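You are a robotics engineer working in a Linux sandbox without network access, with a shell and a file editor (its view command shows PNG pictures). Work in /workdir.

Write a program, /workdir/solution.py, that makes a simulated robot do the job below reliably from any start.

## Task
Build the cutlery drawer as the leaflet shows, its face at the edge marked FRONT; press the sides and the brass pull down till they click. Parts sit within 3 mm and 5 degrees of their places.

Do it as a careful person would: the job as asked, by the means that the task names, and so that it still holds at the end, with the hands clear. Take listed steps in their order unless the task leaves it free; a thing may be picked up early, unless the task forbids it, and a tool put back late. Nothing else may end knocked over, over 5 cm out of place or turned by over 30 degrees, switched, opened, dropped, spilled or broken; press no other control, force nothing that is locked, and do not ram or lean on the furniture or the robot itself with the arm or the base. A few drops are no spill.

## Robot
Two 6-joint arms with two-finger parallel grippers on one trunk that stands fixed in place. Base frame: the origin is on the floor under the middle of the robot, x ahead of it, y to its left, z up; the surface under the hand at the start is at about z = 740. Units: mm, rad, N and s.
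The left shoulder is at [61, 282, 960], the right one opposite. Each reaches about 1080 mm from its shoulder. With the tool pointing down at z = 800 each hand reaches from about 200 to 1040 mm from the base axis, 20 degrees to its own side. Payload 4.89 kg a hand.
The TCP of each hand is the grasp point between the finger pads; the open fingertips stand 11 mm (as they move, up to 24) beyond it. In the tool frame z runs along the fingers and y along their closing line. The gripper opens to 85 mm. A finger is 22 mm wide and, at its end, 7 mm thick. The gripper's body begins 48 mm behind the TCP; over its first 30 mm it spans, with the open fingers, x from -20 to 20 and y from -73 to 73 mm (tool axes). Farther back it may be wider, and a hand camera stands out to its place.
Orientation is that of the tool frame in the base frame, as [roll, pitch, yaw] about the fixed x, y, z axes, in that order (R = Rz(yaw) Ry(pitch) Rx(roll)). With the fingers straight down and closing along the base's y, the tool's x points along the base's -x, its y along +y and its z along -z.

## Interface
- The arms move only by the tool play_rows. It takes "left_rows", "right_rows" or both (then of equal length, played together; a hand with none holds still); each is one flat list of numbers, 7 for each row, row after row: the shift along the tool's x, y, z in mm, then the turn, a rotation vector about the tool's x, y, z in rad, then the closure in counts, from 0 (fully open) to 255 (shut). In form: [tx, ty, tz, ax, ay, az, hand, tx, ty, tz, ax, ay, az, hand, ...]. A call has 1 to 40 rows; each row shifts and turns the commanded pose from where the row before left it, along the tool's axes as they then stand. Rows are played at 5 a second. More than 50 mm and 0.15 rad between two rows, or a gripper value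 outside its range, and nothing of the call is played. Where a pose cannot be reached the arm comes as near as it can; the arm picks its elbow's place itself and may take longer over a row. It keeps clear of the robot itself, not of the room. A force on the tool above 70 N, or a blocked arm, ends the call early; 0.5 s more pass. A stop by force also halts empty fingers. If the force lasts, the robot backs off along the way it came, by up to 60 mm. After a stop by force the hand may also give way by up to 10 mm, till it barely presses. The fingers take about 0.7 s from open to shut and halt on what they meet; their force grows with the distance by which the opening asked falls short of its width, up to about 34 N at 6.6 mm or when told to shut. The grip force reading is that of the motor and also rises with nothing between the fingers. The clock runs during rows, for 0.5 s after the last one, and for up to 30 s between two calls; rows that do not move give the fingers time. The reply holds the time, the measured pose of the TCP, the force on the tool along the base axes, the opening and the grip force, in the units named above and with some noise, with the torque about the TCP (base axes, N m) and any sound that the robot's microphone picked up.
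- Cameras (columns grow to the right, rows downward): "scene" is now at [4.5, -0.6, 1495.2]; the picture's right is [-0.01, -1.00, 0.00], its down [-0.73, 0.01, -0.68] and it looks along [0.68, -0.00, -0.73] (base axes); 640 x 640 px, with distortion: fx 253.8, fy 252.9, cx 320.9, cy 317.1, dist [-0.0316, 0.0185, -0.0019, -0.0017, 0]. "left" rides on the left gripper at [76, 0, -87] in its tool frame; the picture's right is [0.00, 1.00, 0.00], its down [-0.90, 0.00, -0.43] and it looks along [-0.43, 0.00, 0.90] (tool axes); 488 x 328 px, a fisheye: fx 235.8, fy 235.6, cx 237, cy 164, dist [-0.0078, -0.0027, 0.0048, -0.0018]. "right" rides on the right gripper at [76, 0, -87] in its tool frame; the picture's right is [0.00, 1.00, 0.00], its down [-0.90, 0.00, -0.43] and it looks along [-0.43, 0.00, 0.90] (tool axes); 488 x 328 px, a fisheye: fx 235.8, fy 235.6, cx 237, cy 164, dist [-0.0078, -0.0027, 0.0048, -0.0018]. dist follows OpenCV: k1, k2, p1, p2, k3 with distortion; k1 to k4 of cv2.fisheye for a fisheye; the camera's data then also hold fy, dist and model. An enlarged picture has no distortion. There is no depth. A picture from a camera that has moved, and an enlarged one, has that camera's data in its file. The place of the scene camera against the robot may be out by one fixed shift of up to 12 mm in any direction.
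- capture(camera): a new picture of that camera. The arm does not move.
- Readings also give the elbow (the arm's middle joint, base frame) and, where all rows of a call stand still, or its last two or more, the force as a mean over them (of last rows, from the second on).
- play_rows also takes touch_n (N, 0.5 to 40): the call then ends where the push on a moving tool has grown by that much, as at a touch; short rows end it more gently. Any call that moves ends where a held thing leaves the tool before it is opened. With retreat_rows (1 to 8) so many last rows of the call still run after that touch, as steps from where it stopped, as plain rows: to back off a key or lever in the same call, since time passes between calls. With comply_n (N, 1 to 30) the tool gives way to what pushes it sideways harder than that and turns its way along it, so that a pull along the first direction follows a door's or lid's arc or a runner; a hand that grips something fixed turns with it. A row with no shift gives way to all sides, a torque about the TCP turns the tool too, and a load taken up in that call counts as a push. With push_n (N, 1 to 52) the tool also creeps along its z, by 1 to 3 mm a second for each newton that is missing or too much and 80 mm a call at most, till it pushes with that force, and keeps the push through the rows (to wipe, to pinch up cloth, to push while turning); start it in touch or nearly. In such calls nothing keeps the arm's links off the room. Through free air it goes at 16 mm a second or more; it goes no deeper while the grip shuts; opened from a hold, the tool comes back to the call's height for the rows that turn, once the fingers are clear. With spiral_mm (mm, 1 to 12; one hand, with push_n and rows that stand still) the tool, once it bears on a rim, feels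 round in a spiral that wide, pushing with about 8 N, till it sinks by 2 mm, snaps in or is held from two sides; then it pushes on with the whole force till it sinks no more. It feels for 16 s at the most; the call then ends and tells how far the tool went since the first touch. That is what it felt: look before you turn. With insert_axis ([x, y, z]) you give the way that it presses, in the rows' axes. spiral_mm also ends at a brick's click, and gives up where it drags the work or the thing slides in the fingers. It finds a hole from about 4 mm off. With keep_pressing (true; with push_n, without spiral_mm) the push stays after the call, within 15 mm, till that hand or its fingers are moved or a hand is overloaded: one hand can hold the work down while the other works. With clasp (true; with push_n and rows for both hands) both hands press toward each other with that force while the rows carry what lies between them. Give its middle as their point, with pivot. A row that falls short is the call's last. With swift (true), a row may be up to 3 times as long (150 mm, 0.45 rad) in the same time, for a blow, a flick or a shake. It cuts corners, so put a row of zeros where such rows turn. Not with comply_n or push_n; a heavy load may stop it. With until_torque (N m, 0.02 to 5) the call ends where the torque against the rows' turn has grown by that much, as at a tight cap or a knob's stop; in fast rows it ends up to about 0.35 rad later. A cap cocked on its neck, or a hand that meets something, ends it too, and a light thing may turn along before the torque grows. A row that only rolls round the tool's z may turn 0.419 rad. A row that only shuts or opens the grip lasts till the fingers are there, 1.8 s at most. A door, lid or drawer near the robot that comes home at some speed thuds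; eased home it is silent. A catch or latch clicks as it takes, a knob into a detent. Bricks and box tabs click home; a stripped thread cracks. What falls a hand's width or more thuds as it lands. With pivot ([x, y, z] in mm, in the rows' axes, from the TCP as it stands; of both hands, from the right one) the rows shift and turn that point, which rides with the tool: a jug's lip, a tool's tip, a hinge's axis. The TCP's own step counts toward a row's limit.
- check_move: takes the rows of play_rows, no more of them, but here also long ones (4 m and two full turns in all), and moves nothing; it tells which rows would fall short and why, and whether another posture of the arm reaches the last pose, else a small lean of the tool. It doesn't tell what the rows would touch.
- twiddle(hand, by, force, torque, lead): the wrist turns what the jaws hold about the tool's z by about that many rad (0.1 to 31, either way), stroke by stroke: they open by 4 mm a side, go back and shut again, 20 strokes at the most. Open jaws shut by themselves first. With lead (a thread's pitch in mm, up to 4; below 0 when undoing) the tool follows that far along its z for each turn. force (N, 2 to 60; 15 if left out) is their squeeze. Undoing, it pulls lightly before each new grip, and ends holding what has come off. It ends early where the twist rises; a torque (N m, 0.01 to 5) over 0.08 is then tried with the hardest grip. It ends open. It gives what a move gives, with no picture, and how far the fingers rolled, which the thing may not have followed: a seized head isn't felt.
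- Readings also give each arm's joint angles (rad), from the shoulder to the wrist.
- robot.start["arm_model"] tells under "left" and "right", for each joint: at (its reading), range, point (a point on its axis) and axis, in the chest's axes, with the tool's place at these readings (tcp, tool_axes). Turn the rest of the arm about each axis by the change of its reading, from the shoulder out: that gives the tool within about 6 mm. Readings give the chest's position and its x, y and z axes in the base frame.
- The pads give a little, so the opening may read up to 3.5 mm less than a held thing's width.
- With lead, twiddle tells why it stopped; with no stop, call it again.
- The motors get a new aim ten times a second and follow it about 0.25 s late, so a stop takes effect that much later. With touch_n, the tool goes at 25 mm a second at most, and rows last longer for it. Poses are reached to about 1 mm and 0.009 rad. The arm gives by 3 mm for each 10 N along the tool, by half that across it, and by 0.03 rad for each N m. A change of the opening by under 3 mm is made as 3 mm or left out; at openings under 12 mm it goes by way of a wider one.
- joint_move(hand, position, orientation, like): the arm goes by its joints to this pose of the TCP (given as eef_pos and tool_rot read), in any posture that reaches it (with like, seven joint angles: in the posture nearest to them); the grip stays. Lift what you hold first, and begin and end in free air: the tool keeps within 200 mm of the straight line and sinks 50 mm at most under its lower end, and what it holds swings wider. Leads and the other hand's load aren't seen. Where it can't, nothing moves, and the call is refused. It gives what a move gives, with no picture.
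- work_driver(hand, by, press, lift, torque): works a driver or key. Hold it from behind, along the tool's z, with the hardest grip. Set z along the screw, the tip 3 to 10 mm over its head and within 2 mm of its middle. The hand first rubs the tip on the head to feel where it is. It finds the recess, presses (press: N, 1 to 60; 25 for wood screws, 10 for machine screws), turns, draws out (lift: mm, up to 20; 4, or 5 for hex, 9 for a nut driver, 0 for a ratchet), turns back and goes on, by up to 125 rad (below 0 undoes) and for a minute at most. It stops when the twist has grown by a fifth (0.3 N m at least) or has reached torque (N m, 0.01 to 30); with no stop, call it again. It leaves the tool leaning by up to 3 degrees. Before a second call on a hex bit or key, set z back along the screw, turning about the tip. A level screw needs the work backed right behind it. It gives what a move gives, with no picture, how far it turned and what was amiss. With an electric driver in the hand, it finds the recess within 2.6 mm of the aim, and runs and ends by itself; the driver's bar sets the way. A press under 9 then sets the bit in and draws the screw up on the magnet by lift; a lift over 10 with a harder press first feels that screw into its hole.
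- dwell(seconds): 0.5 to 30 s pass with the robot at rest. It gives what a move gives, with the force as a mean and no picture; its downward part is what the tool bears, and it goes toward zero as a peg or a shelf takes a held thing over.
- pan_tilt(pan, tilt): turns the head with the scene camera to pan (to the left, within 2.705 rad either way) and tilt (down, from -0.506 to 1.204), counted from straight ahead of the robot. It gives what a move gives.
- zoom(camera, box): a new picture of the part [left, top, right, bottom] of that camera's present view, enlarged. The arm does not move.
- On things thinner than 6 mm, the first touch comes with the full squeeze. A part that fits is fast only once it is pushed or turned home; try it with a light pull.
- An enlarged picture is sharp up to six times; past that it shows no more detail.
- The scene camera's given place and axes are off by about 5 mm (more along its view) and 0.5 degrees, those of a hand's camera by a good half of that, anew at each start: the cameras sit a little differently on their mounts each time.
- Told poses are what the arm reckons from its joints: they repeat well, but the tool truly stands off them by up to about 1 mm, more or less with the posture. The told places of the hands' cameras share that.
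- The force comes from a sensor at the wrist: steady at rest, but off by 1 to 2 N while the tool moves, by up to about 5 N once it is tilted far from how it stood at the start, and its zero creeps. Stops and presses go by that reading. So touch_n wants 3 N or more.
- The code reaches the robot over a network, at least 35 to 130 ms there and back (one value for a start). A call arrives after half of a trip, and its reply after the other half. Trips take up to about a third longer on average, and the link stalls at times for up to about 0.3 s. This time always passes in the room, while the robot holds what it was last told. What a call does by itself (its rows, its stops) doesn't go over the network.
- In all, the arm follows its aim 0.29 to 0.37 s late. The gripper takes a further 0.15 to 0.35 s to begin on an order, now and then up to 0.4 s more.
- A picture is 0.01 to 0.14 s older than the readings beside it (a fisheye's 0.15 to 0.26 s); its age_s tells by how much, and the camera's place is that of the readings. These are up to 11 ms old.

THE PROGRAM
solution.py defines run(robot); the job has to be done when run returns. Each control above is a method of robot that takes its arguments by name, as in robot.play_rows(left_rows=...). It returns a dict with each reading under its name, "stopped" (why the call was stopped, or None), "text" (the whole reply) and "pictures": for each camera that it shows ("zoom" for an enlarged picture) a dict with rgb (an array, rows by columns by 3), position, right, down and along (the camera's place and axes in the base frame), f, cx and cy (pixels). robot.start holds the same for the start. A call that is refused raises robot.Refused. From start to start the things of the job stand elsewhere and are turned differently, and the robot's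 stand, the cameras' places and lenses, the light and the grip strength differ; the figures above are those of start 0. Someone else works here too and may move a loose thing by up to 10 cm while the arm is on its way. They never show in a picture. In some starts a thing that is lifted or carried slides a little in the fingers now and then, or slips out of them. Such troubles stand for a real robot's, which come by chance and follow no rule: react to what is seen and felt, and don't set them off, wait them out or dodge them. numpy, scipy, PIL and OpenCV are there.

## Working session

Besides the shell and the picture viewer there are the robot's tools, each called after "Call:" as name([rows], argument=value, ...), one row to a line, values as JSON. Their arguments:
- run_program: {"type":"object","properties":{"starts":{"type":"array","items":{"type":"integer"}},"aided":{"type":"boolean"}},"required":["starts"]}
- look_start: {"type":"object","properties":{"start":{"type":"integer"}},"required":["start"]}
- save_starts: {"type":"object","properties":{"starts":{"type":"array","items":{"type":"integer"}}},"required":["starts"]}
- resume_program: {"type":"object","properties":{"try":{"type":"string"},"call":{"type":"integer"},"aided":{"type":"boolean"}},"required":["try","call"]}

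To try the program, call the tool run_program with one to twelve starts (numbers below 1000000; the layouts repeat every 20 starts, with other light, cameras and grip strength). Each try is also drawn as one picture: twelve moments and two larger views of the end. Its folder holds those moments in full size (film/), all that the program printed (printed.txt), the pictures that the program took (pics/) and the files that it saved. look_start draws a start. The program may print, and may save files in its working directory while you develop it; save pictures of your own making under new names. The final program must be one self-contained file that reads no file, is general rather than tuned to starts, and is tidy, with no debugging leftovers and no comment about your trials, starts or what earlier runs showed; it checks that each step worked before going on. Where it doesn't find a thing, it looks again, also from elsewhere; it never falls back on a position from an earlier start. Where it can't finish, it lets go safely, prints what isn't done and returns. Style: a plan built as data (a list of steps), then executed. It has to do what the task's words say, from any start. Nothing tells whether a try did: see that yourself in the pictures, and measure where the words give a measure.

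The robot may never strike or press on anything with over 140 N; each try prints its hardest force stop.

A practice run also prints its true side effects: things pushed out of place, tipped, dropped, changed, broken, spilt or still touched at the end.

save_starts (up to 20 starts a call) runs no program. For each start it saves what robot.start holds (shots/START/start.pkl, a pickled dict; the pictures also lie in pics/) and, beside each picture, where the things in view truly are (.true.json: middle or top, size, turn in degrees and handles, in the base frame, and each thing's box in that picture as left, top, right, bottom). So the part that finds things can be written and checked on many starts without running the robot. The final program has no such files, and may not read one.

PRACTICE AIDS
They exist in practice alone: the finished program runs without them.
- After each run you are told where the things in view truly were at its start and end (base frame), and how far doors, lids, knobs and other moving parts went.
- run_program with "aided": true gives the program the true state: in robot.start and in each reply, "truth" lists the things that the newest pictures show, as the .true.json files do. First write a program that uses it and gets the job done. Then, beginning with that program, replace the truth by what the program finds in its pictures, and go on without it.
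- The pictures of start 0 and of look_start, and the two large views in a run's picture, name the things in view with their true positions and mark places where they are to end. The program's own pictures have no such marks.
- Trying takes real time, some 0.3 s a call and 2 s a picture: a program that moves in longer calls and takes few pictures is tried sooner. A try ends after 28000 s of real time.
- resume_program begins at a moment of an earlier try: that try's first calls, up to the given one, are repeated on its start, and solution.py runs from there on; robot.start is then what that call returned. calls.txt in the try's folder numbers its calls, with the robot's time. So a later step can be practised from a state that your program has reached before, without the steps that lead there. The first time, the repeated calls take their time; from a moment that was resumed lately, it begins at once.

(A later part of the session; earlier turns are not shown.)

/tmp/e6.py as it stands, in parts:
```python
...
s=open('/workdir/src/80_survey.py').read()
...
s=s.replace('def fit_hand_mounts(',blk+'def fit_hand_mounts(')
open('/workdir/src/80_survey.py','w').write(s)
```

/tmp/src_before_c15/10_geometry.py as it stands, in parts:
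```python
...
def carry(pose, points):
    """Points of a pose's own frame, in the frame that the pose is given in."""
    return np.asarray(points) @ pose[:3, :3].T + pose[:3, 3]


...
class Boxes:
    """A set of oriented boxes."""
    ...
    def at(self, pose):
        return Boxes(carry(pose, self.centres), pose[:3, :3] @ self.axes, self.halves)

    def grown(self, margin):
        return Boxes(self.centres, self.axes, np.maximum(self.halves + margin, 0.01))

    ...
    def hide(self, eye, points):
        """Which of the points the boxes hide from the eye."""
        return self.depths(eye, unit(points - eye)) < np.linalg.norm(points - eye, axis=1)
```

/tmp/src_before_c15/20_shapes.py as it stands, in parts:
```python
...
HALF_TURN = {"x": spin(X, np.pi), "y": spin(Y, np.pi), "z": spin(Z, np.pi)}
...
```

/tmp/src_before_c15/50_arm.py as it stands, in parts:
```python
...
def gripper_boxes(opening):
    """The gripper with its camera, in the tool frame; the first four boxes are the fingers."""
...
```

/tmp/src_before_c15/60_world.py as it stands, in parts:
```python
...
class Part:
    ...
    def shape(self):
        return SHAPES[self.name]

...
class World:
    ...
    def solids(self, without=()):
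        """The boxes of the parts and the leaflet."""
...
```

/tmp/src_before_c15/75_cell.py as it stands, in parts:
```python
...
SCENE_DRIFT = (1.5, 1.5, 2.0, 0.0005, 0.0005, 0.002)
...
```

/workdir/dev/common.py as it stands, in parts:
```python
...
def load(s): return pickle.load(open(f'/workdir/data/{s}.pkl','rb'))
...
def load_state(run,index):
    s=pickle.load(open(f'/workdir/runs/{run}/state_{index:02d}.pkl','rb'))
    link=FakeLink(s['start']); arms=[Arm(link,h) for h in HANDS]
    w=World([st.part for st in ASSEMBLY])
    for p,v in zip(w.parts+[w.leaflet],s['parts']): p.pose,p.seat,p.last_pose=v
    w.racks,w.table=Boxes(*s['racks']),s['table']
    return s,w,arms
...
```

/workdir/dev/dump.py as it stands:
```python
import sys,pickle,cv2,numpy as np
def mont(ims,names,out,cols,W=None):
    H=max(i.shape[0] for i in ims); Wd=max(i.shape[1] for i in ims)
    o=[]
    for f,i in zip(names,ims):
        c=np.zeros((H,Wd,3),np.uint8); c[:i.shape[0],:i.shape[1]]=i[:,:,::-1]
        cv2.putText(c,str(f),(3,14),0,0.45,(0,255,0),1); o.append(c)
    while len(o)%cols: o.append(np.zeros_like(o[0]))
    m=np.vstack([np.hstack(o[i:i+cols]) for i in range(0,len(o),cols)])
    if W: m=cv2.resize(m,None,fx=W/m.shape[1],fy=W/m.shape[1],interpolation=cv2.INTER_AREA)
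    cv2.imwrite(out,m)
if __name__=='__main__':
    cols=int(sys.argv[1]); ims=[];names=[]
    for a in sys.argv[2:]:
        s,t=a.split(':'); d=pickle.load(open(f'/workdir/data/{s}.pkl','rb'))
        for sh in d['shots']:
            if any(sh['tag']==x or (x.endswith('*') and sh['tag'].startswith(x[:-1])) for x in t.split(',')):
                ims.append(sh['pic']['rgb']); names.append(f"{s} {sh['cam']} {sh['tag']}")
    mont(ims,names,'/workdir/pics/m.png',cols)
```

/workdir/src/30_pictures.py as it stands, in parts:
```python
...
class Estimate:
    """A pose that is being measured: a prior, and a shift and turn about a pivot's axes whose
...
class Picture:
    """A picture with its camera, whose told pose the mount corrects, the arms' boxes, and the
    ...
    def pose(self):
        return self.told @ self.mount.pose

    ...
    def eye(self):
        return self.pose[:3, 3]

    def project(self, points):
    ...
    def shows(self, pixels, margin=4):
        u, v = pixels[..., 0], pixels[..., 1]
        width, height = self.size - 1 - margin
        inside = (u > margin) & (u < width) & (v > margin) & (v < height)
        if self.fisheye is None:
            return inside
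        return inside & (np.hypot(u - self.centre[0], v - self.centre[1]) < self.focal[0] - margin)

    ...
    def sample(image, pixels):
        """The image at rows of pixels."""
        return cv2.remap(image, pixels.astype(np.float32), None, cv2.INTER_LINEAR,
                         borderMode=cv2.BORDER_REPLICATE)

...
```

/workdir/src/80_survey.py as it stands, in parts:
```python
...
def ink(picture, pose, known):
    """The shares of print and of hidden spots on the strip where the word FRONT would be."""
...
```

View /workdir/pics/v.png

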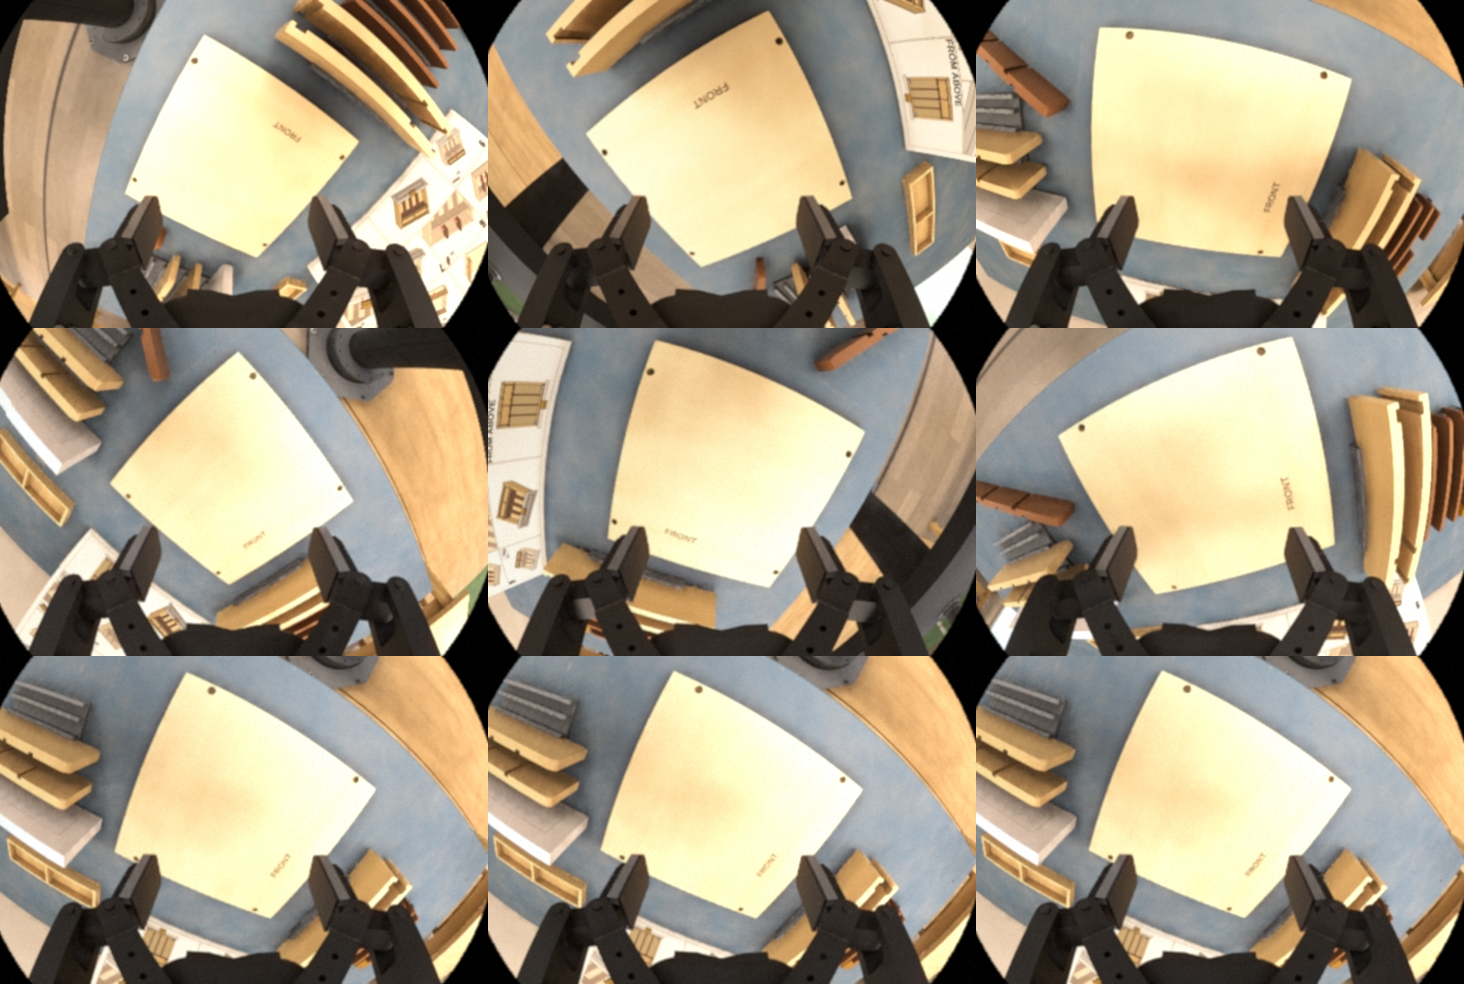

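```bash
cd /workdir && cat dev/hooks.py dev/hooks2.py dev/snap.py dev/common.py dev/x_drop.py | head -260; cat src/30_pictures.py
```

```text
# ---- development hooks (never part of the final program) ----
import time, pickle, traceback
np.set_printoptions(precision=2, suppress=True, linewidth=200)
K6 = np.array([1, 1, 1, 1e3, 1e3, 1e3])
NAMES={'drawer bottom':'bottom','drawer back':'back','drawer face':'face','top till':'till','left drawer side':'left side','right drawer side':'right side','edge pull':'pull'}
LOG = open("log.txt", "w")
def log(*a):
    print(*a, file=LOG, flush=True)
def true_parts(truth):
    out=[]
    for t in truth:
        n=NAMES.get(t['name'],t['name'])
        if n not in SHAPES: continue
        P=shift(*t['centre'])@spin(Z,np.radians(t['yaw']))
        if 'side' in n: P=P@spin(Z,np.pi/2)@shift(z=4.5)
        if n=='face': P=P@shift(y=-11.5,z=0.5)
        if n=='cross divider' and t.get('tilt',0)>60: P=P@spin(X,np.pi/2)
        out.append((n,P,t))
    return out
def err(part, truth):
    es=[difference(part.pose@S,P) for n,P,t in true_parts(truth) if n==part.name for S in (part.shape.symmetries if part.name!='bottom' else [np.eye(4)])]
    return min(es,key=lambda e:np.linalg.norm(e[:3])+50*np.linalg.norm(e[3:])) if es else None
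# ---- tracing ----
CELL = []
def _truth(): return CELL[0].link.readings.get('truth') or []
def _now(): return '%.0f' % CELL[0].link.readings['time_s']
CALLS=[0]
_call = Link.call
def _call2(self, control, **a):
    CALLS[0] += 1
    r = _call(self, control, **a)
    h = r['text'].partition('heard:')[2].strip()
    if h or (r['stopped'] and 'as was asked' not in r['stopped']): log('   call', CALLS[0], control, '|', (r['stopped'] or '')[:90], '| heard', h)
    return r
Link.call = _call2
_init = Cell.__init__
def _init2(self, *a):
    _init(self, *a); CELL.append(self)
Cell.__init__ = _init2
SHOTS = []
_pic = Cell.picture
def _pic2(self, data, camera):
    p = _pic(self, data, camera); p.data, p.cam, p.n = data, camera, CALLS[0]; return p
Cell.picture = _pic2
def trace(name, after=None):
    f = globals()[name]
    @__import__('functools').wraps(f)
    def g(*a, **k):
        log(f'[{_now()}s #{CALLS[0]} cpu{time.process_time():.0f}]', name, *[getattr(x, 'name', None) or getattr(x, 'part', None) or getattr(x, 'side', '') for x in a if not isinstance(x,(Cell,World))])
        r = f(*a, **k)
        if after: after(r, *a)
        return r
    globals()[name] = g
def _e(part):
    e = err(part, _truth()) if part.pose is not None else None
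    return None if e is None else (e * K6).round(1)
def _snap(tag, world, part, pictures):
    pickle.dump(dict(tag=tag, part=world.parts.index(part), last=part.last_pose, truth=_truth(), pics=[(p.data, p.cam, p.mount.pose, (p.arms.centres, p.arms.axes, p.arms.halves)) for p in pictures],
        parts=[(p.name, p.pose, p.seat) for p in world.parts + [world.leaflet]], racks=(world.racks.centres, world.racks.axes, world.racks.halves), table=world.table, tools=[a.pose for a in CELL[0].arms]), open(f'snap_{CALLS[0]:03d}_{tag}.pkl', 'wb'))
_confirm = confirm
def confirm(world, part, pictures, least, earlier=()):
    b = part.pose; _snap('confirm', world, part, [*earlier, *pictures])
    _confirm(world, part, pictures, least, earlier)
    log('   confirm', (difference(part.pose, b) * K6).round(1), 'err', _e(part))
_mp = measure_part
def measure_part(world, part, pictures, pivot, searches, drawer):
    b = part.pose; _snap('measure', world, part, pictures)
    r = _mp(world, part, pictures, pivot, searches, drawer)
    e = err(world.bottom, _truth())
    log('   part %.2f' % r, (difference(part.pose, b) * K6).round(1), 'err', _e(part), *(['drawer', (difference(world.bottom.pose, LASTB[0]) * K6).round(1)[[0,1,5]], 'err', None if e is None else e[:3].round(1)] if drawer else []))
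    return r
_sa = search_around
def search_around(world, part, pictures, near, before):
    keep, part.last_pose = part.last_pose, near; _snap('find', world, part, pictures); part.last_pose = keep
    r = _sa(world, part, pictures, near, before)
    if r: log('   at', r.pose[:3,3], 'up', r.pose[2,:3], 'err', _e(Part(part.name, r.pose)))
    return r
LASTB=[None]
_md = measure_drawer
def measure_drawer(world, pictures, *a):
    LASTB[0] = world.bottom.pose
    return _md(world, pictures, *a)
for _n in ('survey', 'prepare', 'build_in', 'find', 'look_for', 'pick', 'set_down', 'insert', 'press', 'inspect', 'drag', 'hand_over', 'get_clear', 'park', 'secure'):
    if _n in globals(): trace(_n)
def _state(cell):
    w = cell.world
    return dict(parts=[(p.pose, p.seat, p.last_pose) for p in w.parts + [w.leaflet]], racks=(w.racks.centres, w.racks.axes, w.racks.halves), table=w.table,
        mounts={k: m.pose for k, m in cell.mounts.items()}, closures=[a.closure for a in cell.arms], aims=[a.aim for a in cell.arms], start=START[0])
START = []
_persist = persist
def persist(cell, action, *a):
    index = next((i for i, p in enumerate(PLAN) if p[1] is action and p[2:] == a), len(PLAN))
    log(f'STEP {index} #{CALLS[0]}', a[0].part if a else '')
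    pickle.dump(dict(_state(cell), index=index, calls=CALLS[0]), open(f'state_{index:02d}.pkl', 'wb'))
    return _persist(cell, action, *a)
PLAN = [(n, globals()[f.__name__], *a) for n, f, *a in PLAN]
RESUME, STOP_AT, LOST = None, None, None
_run0 = run
def _run(robot):
    if not RESUME:
        START.append({k: v for k, v in robot.start.items() if k != 'truth'})
        return _run0(robot)
    s = pickle.load(open(f'/workdir/runs/{RESUME[0]}/state_{RESUME[1]:02d}.pkl', 'rb')); START.append(s['start'])
    now = dict(robot.start); robot.start = {**s['start'], **now, 'pictures': s['start']['pictures'], 'arm_model': s['start']['arm_model']}
    cell = Cell(robot, [st.part for st in ASSEMBLY]); w = cell.world; CALLS[0] = s['calls']
    for p, v in zip(w.parts + [w.leaflet], s['parts']): p.pose, p.seat, p.last_pose = v
    w.racks, w.table = Boxes(*s['racks']), s['table']
    for k, m in cell.mounts.items(): m.pose = m.prior = s['mounts'][k]
    cell.link.latched = sum(bool(p.shape.catches) for p in w.built)
    for a, c, aim in zip(cell.arms, s['closures'], s['aims']): a.closure, a.aim = c, aim
    if LOST:
        CALLS[0] = LOST[0]; p = w.next_part(LOST[1]); p.pose = shift(*LOST[2]); p.lose(); w.drawer_doubted = len(LOST) > 3
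        for a in cell.arms: a.aim, a.closure = a.pose, int(round(255 * (1 - min(a.opening / 85, 1))))
        get_clear(cell)
    for _, action, *a in PLAN[s['index']:STOP_AT]:
        if persist(cell, action, *a): break
def run(robot):
    try:
        _run(robot)
    except Exception:
        log(traceback.format_exc()); print('EXC', traceback.format_exc()[-300:])
    log('end', _now(), CALLS[0], 'cpu', time.process_time())
exec(open('/workdir/dev/common.py').read())
@lru_cache(maxsize=2)
def first_pics(run):
    try: s=pickle.load(open(sorted(glob.glob(f'/workdir/runs/{run}/state_*.pkl'))[0],'rb'))['start']
    except Exception: return {}
    link=FakeLink(s); arms=joined(Arm(link,h).boxes(JOINT_CAPS) for h in HANDS)
    return {c:Picture(s['pictures'][c],Estimate(np.eye(4),SCENE_DRIFT),arms) for c in s['pictures']}
def load_snap(path):
    if not path.startswith('/'):
        r,n=path.split(':'); path=glob.glob(f'/workdir/runs/{r}/snap_{int(n):03d}_*.pkl')[0]
    d=pickle.load(open(path,'rb'))
    w=World([s.part for s in ASSEMBLY])
    for p,(n,pose,seat_) in zip(w.parts+[w.leaflet],d['parts']): p.name,p.pose,p.seat=n,pose,seat_
    w.racks=Boxes(*d['racks']); w.table=d['table']
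    pics=[]; first=first_pics(path.split('/')[3])
    for data,c,m,a in d['pics']:
        p=Picture(data,Estimate(m,SCENE_DRIFT),Boxes(*a),first.get(c)); p.cam=c; p.drifts=c=='scene'; pics.append(p)
    w.parts[d['part']].last_pose=d['last'] if len(w.racks) else None
    return d,w,w.parts[d['part']],pics
def overlay(w,part,p,up=1,drawer=True):
    S=[Sighting(p,part.shape,Estimate(part.pose,RESTING),w.solids(without=[part]).grown(.5))] if part.pose is not None else []
    if drawer: S.append(Sighting(p,w.drawer(),Estimate(w.bottom.pose,RESTING),w.solids(without=w.built).grown(3)))
    return draw(S,up)
import sys,pickle,glob,time,cv2,numpy as np
sys.path.insert(0,'/workdir/dev')
for f in sorted(glob.glob('/workdir/src/[0-9]*.py')): exec(compile(open(f).read(),f,'exec'))
from dump import mont
def log(*a): pass
NAMES={'drawer bottom':'bottom','drawer back':'back','drawer face':'face','top till':'till','left drawer side':'left side','right drawer side':'right side','edge pull':'pull'}
def true_parts(truth):
    out=[]
    for t in truth:
        n=NAMES.get(t['name'],t['name'])
        if n not in SHAPES: continue
        P=shift(*t['centre'])@spin(Z,np.radians(t['yaw']))
        if 'side' in n: P=P@spin(Z,np.pi/2)@shift(z=4.5)
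        if n=='face': P=P@shift(y=-11.5,z=0.5)
        if n.endswith('divider'): P[2,3]=round(P[2,3]-0.5)+0.5 if abs(P[2,3]-746)>1 else P[2,3]
        if n.endswith('divider') and abs(t['foot_top_z'][1]-t['foot_top_z'][0]-45)<0.6: P[2,3]=t['foot_top_z'][0]+22.5
        if n=='cross divider' and t.get('tilt',0)>60: P=P@spin(X,np.pi/2)
        out.append((n,P,t))
    return out
def load(s): return pickle.load(open(f'/workdir/data/{s}.pkl','rb'))
def draw(sightings,up=1,img=None):
    pic=sightings[0].picture
    im=cv2.resize(np.ascontiguousarray(pic.rgb),None,fx=up,fy=up,interpolation=cv2.INTER_CUBIC) if img is None else img
    for s in sightings:
        e,sup=s.support()
        for p,v in zip(s.picture.project(e.points),sup):
            cv2.circle(im,tuple(np.round(((p+0.5)*up-0.5)*16).astype(int)),12,(int(255*(1-v)),int(255*v),0),-1,cv2.LINE_AA,4)
    return im
def sumboxes(l):
    o=Boxes()
    for b in l: o=o+b
    return o
def pics_of(d,mounts):
    out=[]
    for sh in d['shots']:
        g=sumboxes([gripper_boxes(85).grown(1).at(sh['tools'][h]) for h in HANDS])
        p=Picture(sh['pic'],mounts[sh['cam']],g); p.tag=sh['tag']; p.cam=sh['cam']; out.append(p)
    return out
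def new_mounts():
    m={h:Estimate(np.eye(4),[1.8,1.8,4.5,.004,.004,.004]) for h in HANDS}
    m['scene']=Estimate(np.eye(4),[10,10,12,.01,.01,.01]); return m
def calibrated(s):
    d=load(s); m=new_mounts(); pics=pics_of(d,m); parts=true_parts(d['truth'])
    B=[P for n,P,t in parts if n=='bottom'][0]
    others=sumboxes([SHAPES[n].boxes.grown(3).at(P) for n,P,t in parts if n!='bottom'])
    e=Estimate(B,[10,10,0.3,.001,.001,.05])
    S=[Sighting(p,SHAPES['bottom'],e,others) for p in pics if p.tag.startswith('bottom')]
    fit(S,[e,m['left'],m['right']],(8,4,2,1))
    S=[Sighting(p,SHAPES['bottom'],e,others) for p in pics if p.tag.startswith('tile')]
    fit(S,[m['scene']],(30,15,8,4,2,1))
    parts=[(n,e.pose if n=='bottom' else P,t) for n,P,t in parts]
    return d,m,pics,parts
K6=np.array([1,1,1,1e3,1e3,1e3])
np.set_printoptions(precision=2,suppress=True,linewidth=200)
class FakeLink:
    def __init__(s,start): s.readings=dict(start)
def true_world(s):
    d=load(s); link=FakeLink(d['start']); arms=[Arm(link,h) for h in HANDS]
    w=World([st.part for st in ASSEMBLY])
    for n,P,t in true_parts(d['truth']):
        p=[p for p in w.parts if p.name==n and p.pose is None][0]; p.pose=P
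    X0,Y0=[p.pose[:2,3]-(0,220) for p in w.parts if p.name=='right side'][0]
    w.leaflet.pose=shift(X0+192,Y0+55,TABLE+6)@spin(Z,-np.pi/2)@spin(X,-0.62)@shift(z=152.5)
    import os
    if os.path.exists('/workdir/data/leaf.pkl'): w.leaflet.pose=pickle.load(open('/workdir/data/leaf.pkl','rb'))[s]
    w.racks=Boxes.spans((X0-66,X0+66,Y0+205,Y0+431,740,762),(X0-150,X0+24,Y0-366,Y0-234,740,762))
    w.table=np.array([[X0-275,Y0-650],[X0+450,Y0+650]])
    return d,arms,w
def load_state(run,index):
    s=pickle.load(open(f'/workdir/runs/{run}/state_{index:02d}.pkl','rb'))
    link=FakeLink(s['start']); arms=[Arm(link,h) for h in HANDS]
    w=World([st.part for st in ASSEMBLY])
    for p,v in zip(w.parts+[w.leaflet],s['parts']): p.pose,p.seat,p.last_pose=v
    w.racks,w.table=Boxes(*s['racks']),s['table']
    return s,w,arms
def show_world(w):
    for p in w.parts:
        print(f'{p.name:14s}', None if p.pose is None else (p.pose[:3,3].round(1), 'up',p.pose[2,:3].round(2), 'yaw', round(np.degrees(heading(p.pose)),1)), 'built' if p.seat is not None else '')
# ---- practice only: let parts fall while they are carried, to exercise the recovery ----
DROP = dict(rng=None, plan={}, chance=0.4)
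_play0 = Arm.play
def _play_drop(self, poses, **options):
    if DROP['rng'] is None:
        DROP['rng'] = np.random.default_rng(int(abs(self.link.readings['right_eef_pos'][0] * 1000 + CELL[0].overview.eye[2] * 77)))
    rng, part = DROP['rng'], self.load
    if part and not options and len(poses) >= 4:
        plan = DROP['plan'].setdefault(id(part), [0 if rng.random() > DROP['chance'] else 1 if rng.random() < 0.75 else 2])
        plan[0] -= 1
        if plan[0] == 0:
            k = int(rng.integers(1, min(len(poses), 9)))
            poses = (poses + poses[-1:] * 3)[:k + 2]
            rows, aims = self.rows(poses[-40:])
            for row in rows[-3:]: row[6] = int(255 * (1 - (self.grasp.width + 7) / 85))
            self.link.call('play_rows', **{f'{self.side}_rows': sum(rows, [])})
            self.aim = self.pose
            self.link.call('play_rows', **{f'{self.side}_rows': [0, 0, 0, 0, 0, 0, 255]})
            log('   TESTDROP', part.name, (self.pose @ self.hold)[:3, 3], 'opening', self.opening)
            self.follow_load('')
            return None
    return _play0(self, poses, **options)
Arm.play = _play_drop
ATTEMPTS = 7
# ---------------------------------------------------------------------------------------------
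# Pictures, and the fit of shapes to them
# ---------------------------------------------------------------------------------------------

TABLE = 740.0
TINTS = {"table": ((-0.2, 0.17), (-0.04, 0.04), (-0.7, 0.4)),
         "pine": ((0.3, 1.25), (0.035, 0.17), (-1.2, 1.2)),
         "walnut": ((0.58, 1.5), (-0.11, 0.035), (-1.9, 0.35)),
         "brass": ((0.9, 2.2), (0.17, 0.6), (-1.6, 0.7)),
         "white": ((0.06, 0.6), (-0.06, 0.06), (0.16, 1.4))}


class Estimate:
    """A pose that is being measured: a prior, and a shift and turn about a pivot's axes whose
    expected sizes are the spread."""

    def __init__(self, prior, spread, pivot=None):
        self.prior, self.spread = prior, np.array(spread, float)
        self.pivot = shift(*prior[:3, 3]) if pivot is None else pivot
        self.change, self.pose = np.zeros(6), prior

    def adjust(self, step):
        self.change = self.change + step
        change = make_pose(self.change[:3], self.change[3:])
        self.pose = self.pivot @ change @ inverse(self.pivot) @ self.prior


class Picture:
    """A picture with its camera, whose told pose the mount corrects, the arms' boxes, and the
    same camera's first picture."""

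    def __init__(self, data, mount, arms, first=None):
        self.rgb, self.mount, self.arms, self.first = data["rgb"], mount, arms, first
        self.told = np.eye(4)
        self.told[:3] = np.column_stack([data[k] for k in ("right", "down", "along", "position")])
        self.focal = np.array([data["f"], data.get("fy", data["f"])])
        self.centre = np.array([data["cx"], data["cy"]]) - 0.5
        self.fisheye = data["dist"] if data.get("model") == "fisheye" else None
        self.size = np.array(self.rgb.shape[1::-1])
        self.explained = np.zeros(self.rgb.shape[:2], np.uint8)

    @property
    def pose(self):
        return self.told @ self.mount.pose

    @property
    def eye(self):
        return self.pose[:3, 3]

    def project(self, points):
        local = carry(inverse(self.pose), points)
        if self.fisheye is None:
            return self.centre + self.focal * local[..., :2] / np.maximum(local[..., 2:], 1.0)
        radius = np.hypot(local[..., :1], local[..., 1:2]) + 1e-9
        angle = np.arctan2(radius, local[..., 2:])
        bent = angle * np.polyval([*self.fisheye[::-1], 1], np.minimum(angle, 1.3) ** 2)
        return self.centre + self.focal * local[..., :2] * bent / radius

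    def rays(self, pixels):
        flat = (pixels - self.centre) / self.focal
        depth = np.ones(flat.shape[:-1] + (1,))
        if self.fisheye is not None:
            angle = np.linalg.norm(flat, axis=-1, keepdims=True) + 1e-9
            depth = angle / np.tan(angle)
        return unit(np.concatenate([flat, depth], -1)) @ self.pose[:3, :3].T

    def shows(self, pixels, margin=4):
        u, v = pixels[..., 0], pixels[..., 1]
        width, height = self.size - 1 - margin
        inside = (u > margin) & (u < width) & (v > margin) & (v < height)
        if self.fisheye is None:
            return inside
        return inside & (np.hypot(u - self.centre[0], v - self.centre[1]) < self.focal[0] - margin)

    def scale(self, points):
        """Pixels for each mm at these points."""
        local = carry(inverse(self.pose), points)
        distance = local[..., 2] if self.fisheye is None else np.linalg.norm(local, axis=-1)
        return self.focal[0] / np.maximum(distance, 20.0)

    @staticmethod
    def sample(image, pixels):
        """The image at rows of pixels."""
        return cv2.remap(image, pixels.astype(np.float32), None, cv2.INTER_LINEAR,
                         borderMode=cv2.BORDER_REPLICATE)

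    def at_points(self, image, points):
        """The image at the pixels that show the points."""
        columns, rows = np.clip(np.int32(self.project(points) + 0.5), 0, self.size - 1).T
        return image[rows, columns]

    @property
    def smooth(self):
        return cv2.GaussianBlur(self.rgb.astype(np.float32), (0, 0), 0.8)

    @cached_property
    def slopes(self):
        """The structure tensor (xx, xy, yy) of the colours, and the brightness."""
        smooth = self.smooth
        dx, dy = (cv2.Sobel(smooth, -1, *order, scale=1 / 8) for order in ((1, 0), (0, 1)))
        return np.dstack([values.mean(2) for values in (dx * dx, dx * dy, dy * dy, smooth)])

    @cached_property
    def grain(self):
        """The contrast that mere noise has in this picture."""
        xx, _, yy, brightness = cv2.split(self.slopes[::3, ::3])
        return np.percentile((np.sqrt(xx + yy) / (brightness + 40))[brightness > 50], 40)

    @property
    def tints(self):
        """Each pixel's warmth, greenness and lightness."""
        red, green, blue = cv2.split(np.log(self.smooth + 6))
        return cv2.merge([red - blue, green - (red + blue) / 2, (red + green + blue) / 3])

    @cached_property
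    def table_tint(self):
        """The tint of the blue table; as in the first picture, if this one shows none of it."""
        spots = np.mgrid[450:1100:10, -650:650:10, TABLE:TABLE + 1].reshape(3, -1).T
        spots = spots[self.shows(self.project(spots))]
        pixels = self.project(spots[~self.arms.hide(self.eye, spots)])
        seen = self.tints[tuple(pixels.astype(int).T[::-1])]
        seen = seen[seen[:, 2] > 3.9] if np.any(seen[:, 2] > 3.9) else self.tints.reshape(-1, 3)
        tint = np.median(seen[seen[:, 0] < np.percentile(seen[:, 0], 15) + 0.12], 0)
        if self.first and tint[0] > self.first.table_tint[0] + 0.09:
            return self.first.table_tint
        return tint

    @cached_property
    def colours(self):
        """A mask for each colour.  White balance and exposure vary, so the tints are counted from
        that of the table, and pine or white may be burnt out."""
        tints, burnt = self.tints, self.smooth > 250
        masks = {colour: cv2.inRange(tints, *(np.array(bounds).T + self.table_tint)) > 0
                 for colour, bounds in TINTS.items()}
        masks["pine"] |= burnt[..., 0] & (tints[..., 1] > self.table_tint[1] + 0.03)
        masks["white"] |= burnt[..., 2]
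        return masks

    @cached_property
    def ridges(self):
        """The pixels on thin edges, the direction across each, and for each of eight directions
        the distance from every pixel to the nearest edge that runs so, in quarter pixels."""
        xx, xy, yy, brightness = np.moveaxis(cv2.GaussianBlur(self.slopes, (0, 0), 0.7), 2, 0)
        contrast = np.sqrt(np.hypot(xx - yy, 2 * xy)) / (brightness + 40)
        angle = np.arctan2(2 * xy, xx - yy) / 2
        across = np.dstack([np.cos(angle), np.sin(angle)])
        pixels = np.dstack(np.meshgrid(*map(np.arange, self.size)))
        on_edge = (contrast > 0.008 + 1.6 * self.grain) & (self.explained == 0)
        for side in (-1, 1):
            on_edge &= contrast >= self.sample(contrast, pixels + side * across)
        near = [np.abs(wrap(2 * angle - k * np.pi / 4)) < 0.75 for k in range(8)]
        distances = (cv2.distanceTransform(np.uint8(~(on_edge & n)), cv2.DIST_L2, 3) for n in near)
        quarters = [np.uint8(4 * np.minimum(distance, 63) + 0.5) for distance in distances]
        return pixels[on_edge], across[on_edge], np.array(quarters)

    def without(self, edges, boxes, printed):
        """A copy in which the edges of these boxes, and all on the printed ones, don't count."""
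        other, (width, height) = copy.copy(self), self.size
        other.explained = np.uint8((self.depths(printed) < self.depths(boxes))[:height, :width])
        edges = self.visible(edges, boxes.grown(-1.2))
        strokes = self.project(edges.points[:, None] + [[-2], [2]] * edges.tangents[:, None])
        for stroke, scale in zip(np.int32(strokes + 0.5), self.scale(edges.points)):
            cv2.line(other.explained, *stroke, 1, int(2.5 + 2 * scale))
        vars(other).pop("ridges", None)
        return other

    def depths(self, boxes):
        """For every pixel, how far away the nearest of the boxes or the arms is."""
        pixels = np.dstack(np.meshgrid(*(np.arange(2, n + 2, 4) for n in self.size)))
        depths = (boxes + self.arms).depths(self.eye, self.rays(pixels).reshape(-1, 3))
        depths = np.float32(np.minimum(depths, 1e4)).reshape(pixels.shape[:2])
        return cv2.erode(depths, np.ones((3, 3), np.uint8)).repeat(4, 0).repeat(4, 1)

    def on_level(self, pixels, heights):
        """The points at these heights that the pixels show."""
        rays = self.rays(pixels)
        return self.eye + rays * (heights - self.eye[2]) / np.minimum(rays[..., 2:], -0.05)

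    def visible(self, edges, blockers):
        """The edge points that this picture should show."""
        toward = unit(self.eye - edges.points)
        widths = (edges.normals @ toward[..., None]).max((1, 2)) * self.scale(edges.points)
        end_on = np.abs((edges.tangents * toward).sum(1)) > 0.97
        edges = edges[(widths > 2.5) & ~end_on & self.shows(self.project(edges.points))]
        nearer = edges.points + 1.5 * unit(self.eye - edges.points)
        return edges[~(blockers + self.arms).hide(self.eye, nearer)]

    def match(self, edges, reach):
        """Look across each edge point, as far as the reach, for the picture's own edge.

        Gives the direction across, how far along it that edge lies in pixels, and how clear
        it is, from 0 to 1."""
        pixels = self.project(edges.points)
        along = unit(self.project(edges.points + edges.tangents) - pixels)
        across = np.c_[-along[:, 1], along[:, 0]]
        limit = np.clip(reach * self.scale(edges.points), 1.5, 40)[:, None]
        steps = np.arange(-np.ceil(limit.max()) - 1, np.ceil(limit.max()) + 2)
        line = pixels[:, None] + steps[:, None] * across[:, None]
        xx, xy, yy, brightness = np.moveaxis(
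            sum(self.sample(self.slopes, line + k * along[:, None]) for k in (-1, 0, 1)) / 3, 2, 0)
        nx, ny = across[:, :1], across[:, 1:]
        crossing = xx * nx * nx + 2 * xy * nx * ny + yy * ny * ny
        strength = np.sqrt(np.maximum(crossing - 2 * (xx + yy - crossing), 0))
        before, here, after = strength[:, :-2], strength[:, 1:-1], strength[:, 2:]
        contrast = here / (brightness[:, 1:-1] + 40)
        clarity = np.clip((contrast - self.grain) / (0.008 + self.grain), 0, 1)
        clarity *= (here >= before) & (here > after) & (np.abs(steps[1:-1]) <= limit + 0.5)
        best = (clarity * contrast ** 0.5 * np.exp(-1.5 * (steps[1:-1] / limit) ** 2)).argmax(1)
        before, here, after, clarity = (values[np.arange(len(best)), best]
                                        for values in (before, here, after, clarity))
        fraction = 0.5 * (after - before) / np.maximum(2 * here - before - after, 1e-6)
        return across, steps[1:-1][best] + np.clip(fraction, -0.5, 0.5), clarity


@dataclass
class Sighting:
    """A shape that is to be fitted to a picture, with the boxes that may hide it."""
    picture: Picture
    shape: Shape
    estimate: Estimate
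    blockers: Boxes

    def visible(self):
        """The edge points to look for, in the shape's own frame."""
        pose = self.estimate.pose
        blockers = self.blockers + self.shape.boxes.grown(-1.2).at(pose)
        return self.picture.visible(self.shape.edges.at(pose), blockers).at(inverse(pose))

    def support(self):
        """The visible edge points, and how well the picture bears out each one."""
        edges = self.visible().at(self.estimate.pose)
        if not len(edges.points):
            return edges, np.zeros(0)
        _, offsets, clarity = self.picture.match(edges, 1.0)
        allowed = np.hypot(0.8, 0.45 * self.picture.scale(edges.points))
        return edges, clarity * np.exp(-0.5 * (offsets / allowed) ** 2)

    def equations(self, edges, reach, unknowns):
        """Weighted rows and right sides of the linear system that moves edges onto edges."""
        picture = self.picture
        edges = edges.at(self.estimate.pose)
        across, offsets, clarity = picture.match(edges, reach)
        pixels, scale = picture.project(edges.points), picture.scale(edges.points)
        slope = np.column_stack([((picture.project(edges.points + 0.1 * axis) - pixels)
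                                  * across).sum(1) * 10 for axis in np.eye(3)])
        rows = np.zeros((len(offsets), 6 * len(unknowns)))
        for estimate, pivot, sign in ((self.estimate, self.estimate.pivot, 1),
                                      (picture.mount, picture.told, -1)):
            if estimate in unknowns:
                local = slope @ pivot[:3, :3]
                lever = carry(inverse(pivot), edges.points) - estimate.change[:3]
                first = 6 * unknowns.index(estimate)
                rows[:, first:first + 6] = sign * np.c_[local, np.cross(lever, local)]
        tolerance = np.hypot(0.5, 0.35 * reach * scale)
        weights = np.sqrt(clarity) / (1 + (offsets / tolerance) ** 2) / np.hypot(1.0, 0.6 * scale)
        return rows * weights[:, None], offsets * weights


def fit(sightings, unknowns, reaches=(3.0, 1.5, 0.8)):
    """Adjust the unknown estimates till the shapes' edges lie on those of the pictures."""
    firmness = 1 / np.concatenate([estimate.spread for estimate in unknowns]) ** 2
    for reach in reaches:
        seen = [(sighting, sighting.visible()) for sighting in sightings]
        for _ in range(3):
            matrix = np.diag(firmness)
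            side = -firmness * np.concatenate([estimate.change for estimate in unknowns])
            for sighting, edges in seen:
                if len(edges.points):
                    rows, offsets = sighting.equations(edges, reach, unknowns)
                    matrix += rows.T @ rows
                    side += rows.T @ offsets
            for estimate, step in zip(unknowns, np.linalg.solve(matrix, side).reshape(-1, 6)):
                estimate.adjust(step)
```

```bash
cd /workdir && export OMP_NUM_THREADS=1 OPENBLAS_NUM_THREADS=1 && cat > dev/t_ink.py <<'EOF'
exec(open('/workdir/dev/common.py').read())
import json,os
from PIL import Image
def pic(path,mount):
    d=json.load(open(path[:-4]+'.json')); d={k:(np.array(v) if isinstance(v,list) else v) for k,v in d.items()}
    d['rgb']=np.array(Image.open(path).convert('RGB'))
    p=Picture(d,Estimate(mount,SCENE_DRIFT),Boxes())
    return p
def strips(p,pose,known):
    points = carry(pose, np.mgrid[-70:70:1.0, -105:-65:1.0, 6:7].transpose(1, 2, 3, 0)[:, :, 0])
    pixels = p.project(points)
    hidden = (known + p.arms.grown(4)).hide(p.eye, points.reshape(-1, 3))
    seen = p.shows(pixels) & ~hidden.reshape(points.shape[:2])
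    return seen,p.sample(p.smooth,pixels)
out=[]
for f in sorted(glob.glob('/workdir/runs/0*/state_01.pkl')):
    run=f.split('/')[3]
    if not os.path.isdir(f'/workdir/runs/{run}/pics'): continue
    try: s,w,arms=load_state(run,1)
    except Exception as e: continue
    if w.bottom.pose is None: continue
    known=w.solids(without=[w.bottom]).grown(5)
    fs=[x for x in sorted(glob.glob(f'/workdir/runs/{run}/pics/*.png')) if ('left' in x or 'right' in x) and '/000_' not in x][:6]
    for x in fs:
        cam='left' if 'left' in x else 'right'
        p=pic(x,s['mounts'][cam])
        cp=np.eye(4); cp[:3,:3]=np.column_stack([[0,1,0],[-.9,0,-.43],[-.43,0,.9]]); cp[:3,3]=(76,0,-87)
        p.arms=gripper_boxes(85).grown(3).at(p.told@np.linalg.inv(cp))
        out.append((run,x,[strips(p,P,known) for P in (w.bottom.pose,w.bottom.pose@HALF_TURN['z'])]))
pickle.dump(out,open('/tmp/ink.pkl','wb')); print(len(out))
EOF
time python3 dev/t_ink.py; ls runs | wc -l; df -h /workdir | tail -1
```

```text
720
219
/dev/vda        252G   37G   45G  46% /
real	0m14.843s
user	0m12.385s
sys	0m0.670s
```

```bash
cd /workdir && export OMP_NUM_THREADS=1 OPENBLAS_NUM_THREADS=1 && cat > /tmp/ink2.py <<'EOF'
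import pickle,numpy as np,cv2
out=pickle.load(open('/tmp/ink.pkl','rb'))
def measures(seen,rgb):
    r=[]
    for light in (rgb.mean(2),rgb[...,2]):
        light=np.ascontiguousarray(light)
        ground=cv2.morphologyEx(light,cv2.MORPH_CLOSE,np.ones((11,11),np.uint8))
        d=(1-light/ground)*seen
        r+= [np.mean(d>0.13),np.mean(d>0.07),np.percentile(d,97)]
    return r+[np.mean(~seen)]
M=np.array([[measures(*s) for s in ss] for _,_,ss in out])
np.set_printoptions(precision=3,suppress=True,linewidth=200)
ok=(M[:,:,6]<0.1).all(1)
print(ok.sum())
for k,n in enumerate(['m13','m07','mp97','b13','b07','bp97']):
    print(n,'front',np.percentile(M[ok,0,k],[0,0.5,1,5,50,100]),'back',np.percentile(M[:,1,k],[0,50,95,99,99.5,100]), 'ratio min',np.sort(M[ok,0,k]/(M[ok,1,k]+1e-4))[:5])
for i in np.argsort(M[:,0,0]+10*~ok)[:10]: print(out[i][1],M[i,0],M[i,1])
for i in np.argsort(-M[:,1,2])[:10]: print(out[i][1],M[i,0],M[i,1])
EOF
python3 /tmp/ink2.py
```

```text
199
m13 front [0.    0.    0.    0.017 0.041 0.056] back [0. 0. 0. 0. 0. 0.] ratio min [ 0.     0.     0.     0.    10.714]
m07 front [0.    0.    0.    0.051 0.065 0.072] back [0.    0.    0.    0.    0.    0.001] ratio min [ 0.     0.     0.     0.    79.605]
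mp97 front [0.006 0.006 0.021 0.105 0.152 0.225] back [0.003 0.013 0.023 0.027 0.029 0.033] ratio min [0.603 0.668 1.699 1.741 4.099]
b13 front [0.    0.    0.    0.03  0.048 0.058] back [0. 0. 0. 0. 0. 0.] ratio min [  0.      0.      0.      0.    221.429]
b07 front [0.    0.    0.    0.059 0.068 0.076] back [0.    0.    0.    0.001 0.002 0.007] ratio min [ 0.     0.     0.     0.    17.607]
bp97 front [0.011 0.013 0.029 0.13  0.178 0.238] back [0.007 0.02  0.031 0.038 0.042 0.054] ratio min [0.881 0.918 1.55  1.801 2.919]
/workdir/runs/023_start147/pics/014_left.png [0.    0.    0.022 0.    0.    0.031 0.   ] [0.    0.    0.013 0.    0.    0.02  0.001]
/workdir/runs/023_start147/pics/012_left.png [0.    0.    0.021 0.    0.    0.03  0.   ] [0.    0.    0.012 0.    0.    0.016 0.066]
/workdir/runs/023_start147/pics/023_right.png [0.    0.    0.006 0.    0.    0.013 0.098] [0.    0.    0.009 0.    0.    0.014 0.   ]
/workdir/runs/023_start147/pics/021_right.png [0.    0.    0.006 0.    0.    0.011 0.087] [0.    0.    0.008 0.    0.    0.012 0.   ]
/workdir/runs/028_start22/pics/015_left.png [0.001 0.026 0.064 0.026 0.055 0.119 0.014] [0.    0.    0.014 0.    0.    0.024 0.   ]
/workdir/runs/044_start52/pics/021_right.png [0.002 0.033 0.075 0.022 0.054 0.116 0.087] [0.    0.    0.011 0.    0.    0.019 0.   ]
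/workdir/runs/043_start244/pics/021_right.png [0.003 0.029 0.069 0.033 0.061 0.138 0.   ] [0.    0.    0.005 0.    0.    0.011 0.094]
/workdir/runs/023_start142/pics/013_left.png [0.011 0.05  0.1   0.031 0.062 0.13  0.083] [0.    0.    0.019 0.    0.    0.026 0.   ]
/workdir/runs/032_start214/pics/023_right.png [0.013 0.052 0.099 0.038 0.066 0.144 0.   ] [0.    0.    0.005 0.    0.    0.009 0.022]
/workdir/runs/023_start142/pics/016_left.png [0.013 0.047 0.1   0.031 0.055 0.133 0.07 ] [0.    0.    0.019 0.    0.    0.026 0.   ]
/workdir/runs/022_start138/pics/014_left.png [0.025 0.055 0.118 0.034 0.06  0.136 0.1  ] [0.    0.    0.033 0.    0.006 0.054 0.   ]
/workdir/runs/022_start138/pics/012_left.png [0.028 0.061 0.128 0.036 0.063 0.143 0.036] [0.    0.    0.031 0.    0.002 0.049 0.   ]
/workdir/runs/023_start131/pics/026_right.png [0.051 0.067 0.22  0.053 0.068 0.242 0.   ] [0.    0.    0.03  0.    0.002 0.04  0.101]
/workdir/runs/022_start138/pics/017_left.png [0.049 0.067 0.185 0.052 0.07  0.199 0.194] [0.    0.    0.029 0.    0.002 0.044 0.454]
/workdir/runs/022_start131/pics/027_right.png [0.05  0.065 0.214 0.052 0.065 0.238 0.   ] [0.    0.001 0.029 0.    0.004 0.038 0.088]
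/workdir/runs/022_start129/pics/015_left.png [0.04  0.065 0.152 0.048 0.067 0.175 0.406] [0.    0.    0.027 0.    0.007 0.042 0.15 ]
/workdir/runs/042_start231/pics/017_left.png [0.052 0.067 0.21  0.056 0.069 0.246 0.   ] [0.    0.    0.027 0.    0.    0.038 0.175]
/workdir/runs/027_start195/pics/026_right.png [0.051 0.066 0.197 0.053 0.068 0.217 0.   ] [0.    0.    0.027 0.    0.    0.032 0.128]
/workdir/runs/043_start239/pics/025_right.png [0.036 0.063 0.143 0.047 0.068 0.175 0.027] [0.    0.    0.027 0.    0.    0.043 0.   ]
/workdir/runs/042_start249/pics/019_left.png [0.05  0.068 0.192 0.053 0.068 0.208 0.212] [0.    0.    0.027 0.    0.    0.033 0.197]
```

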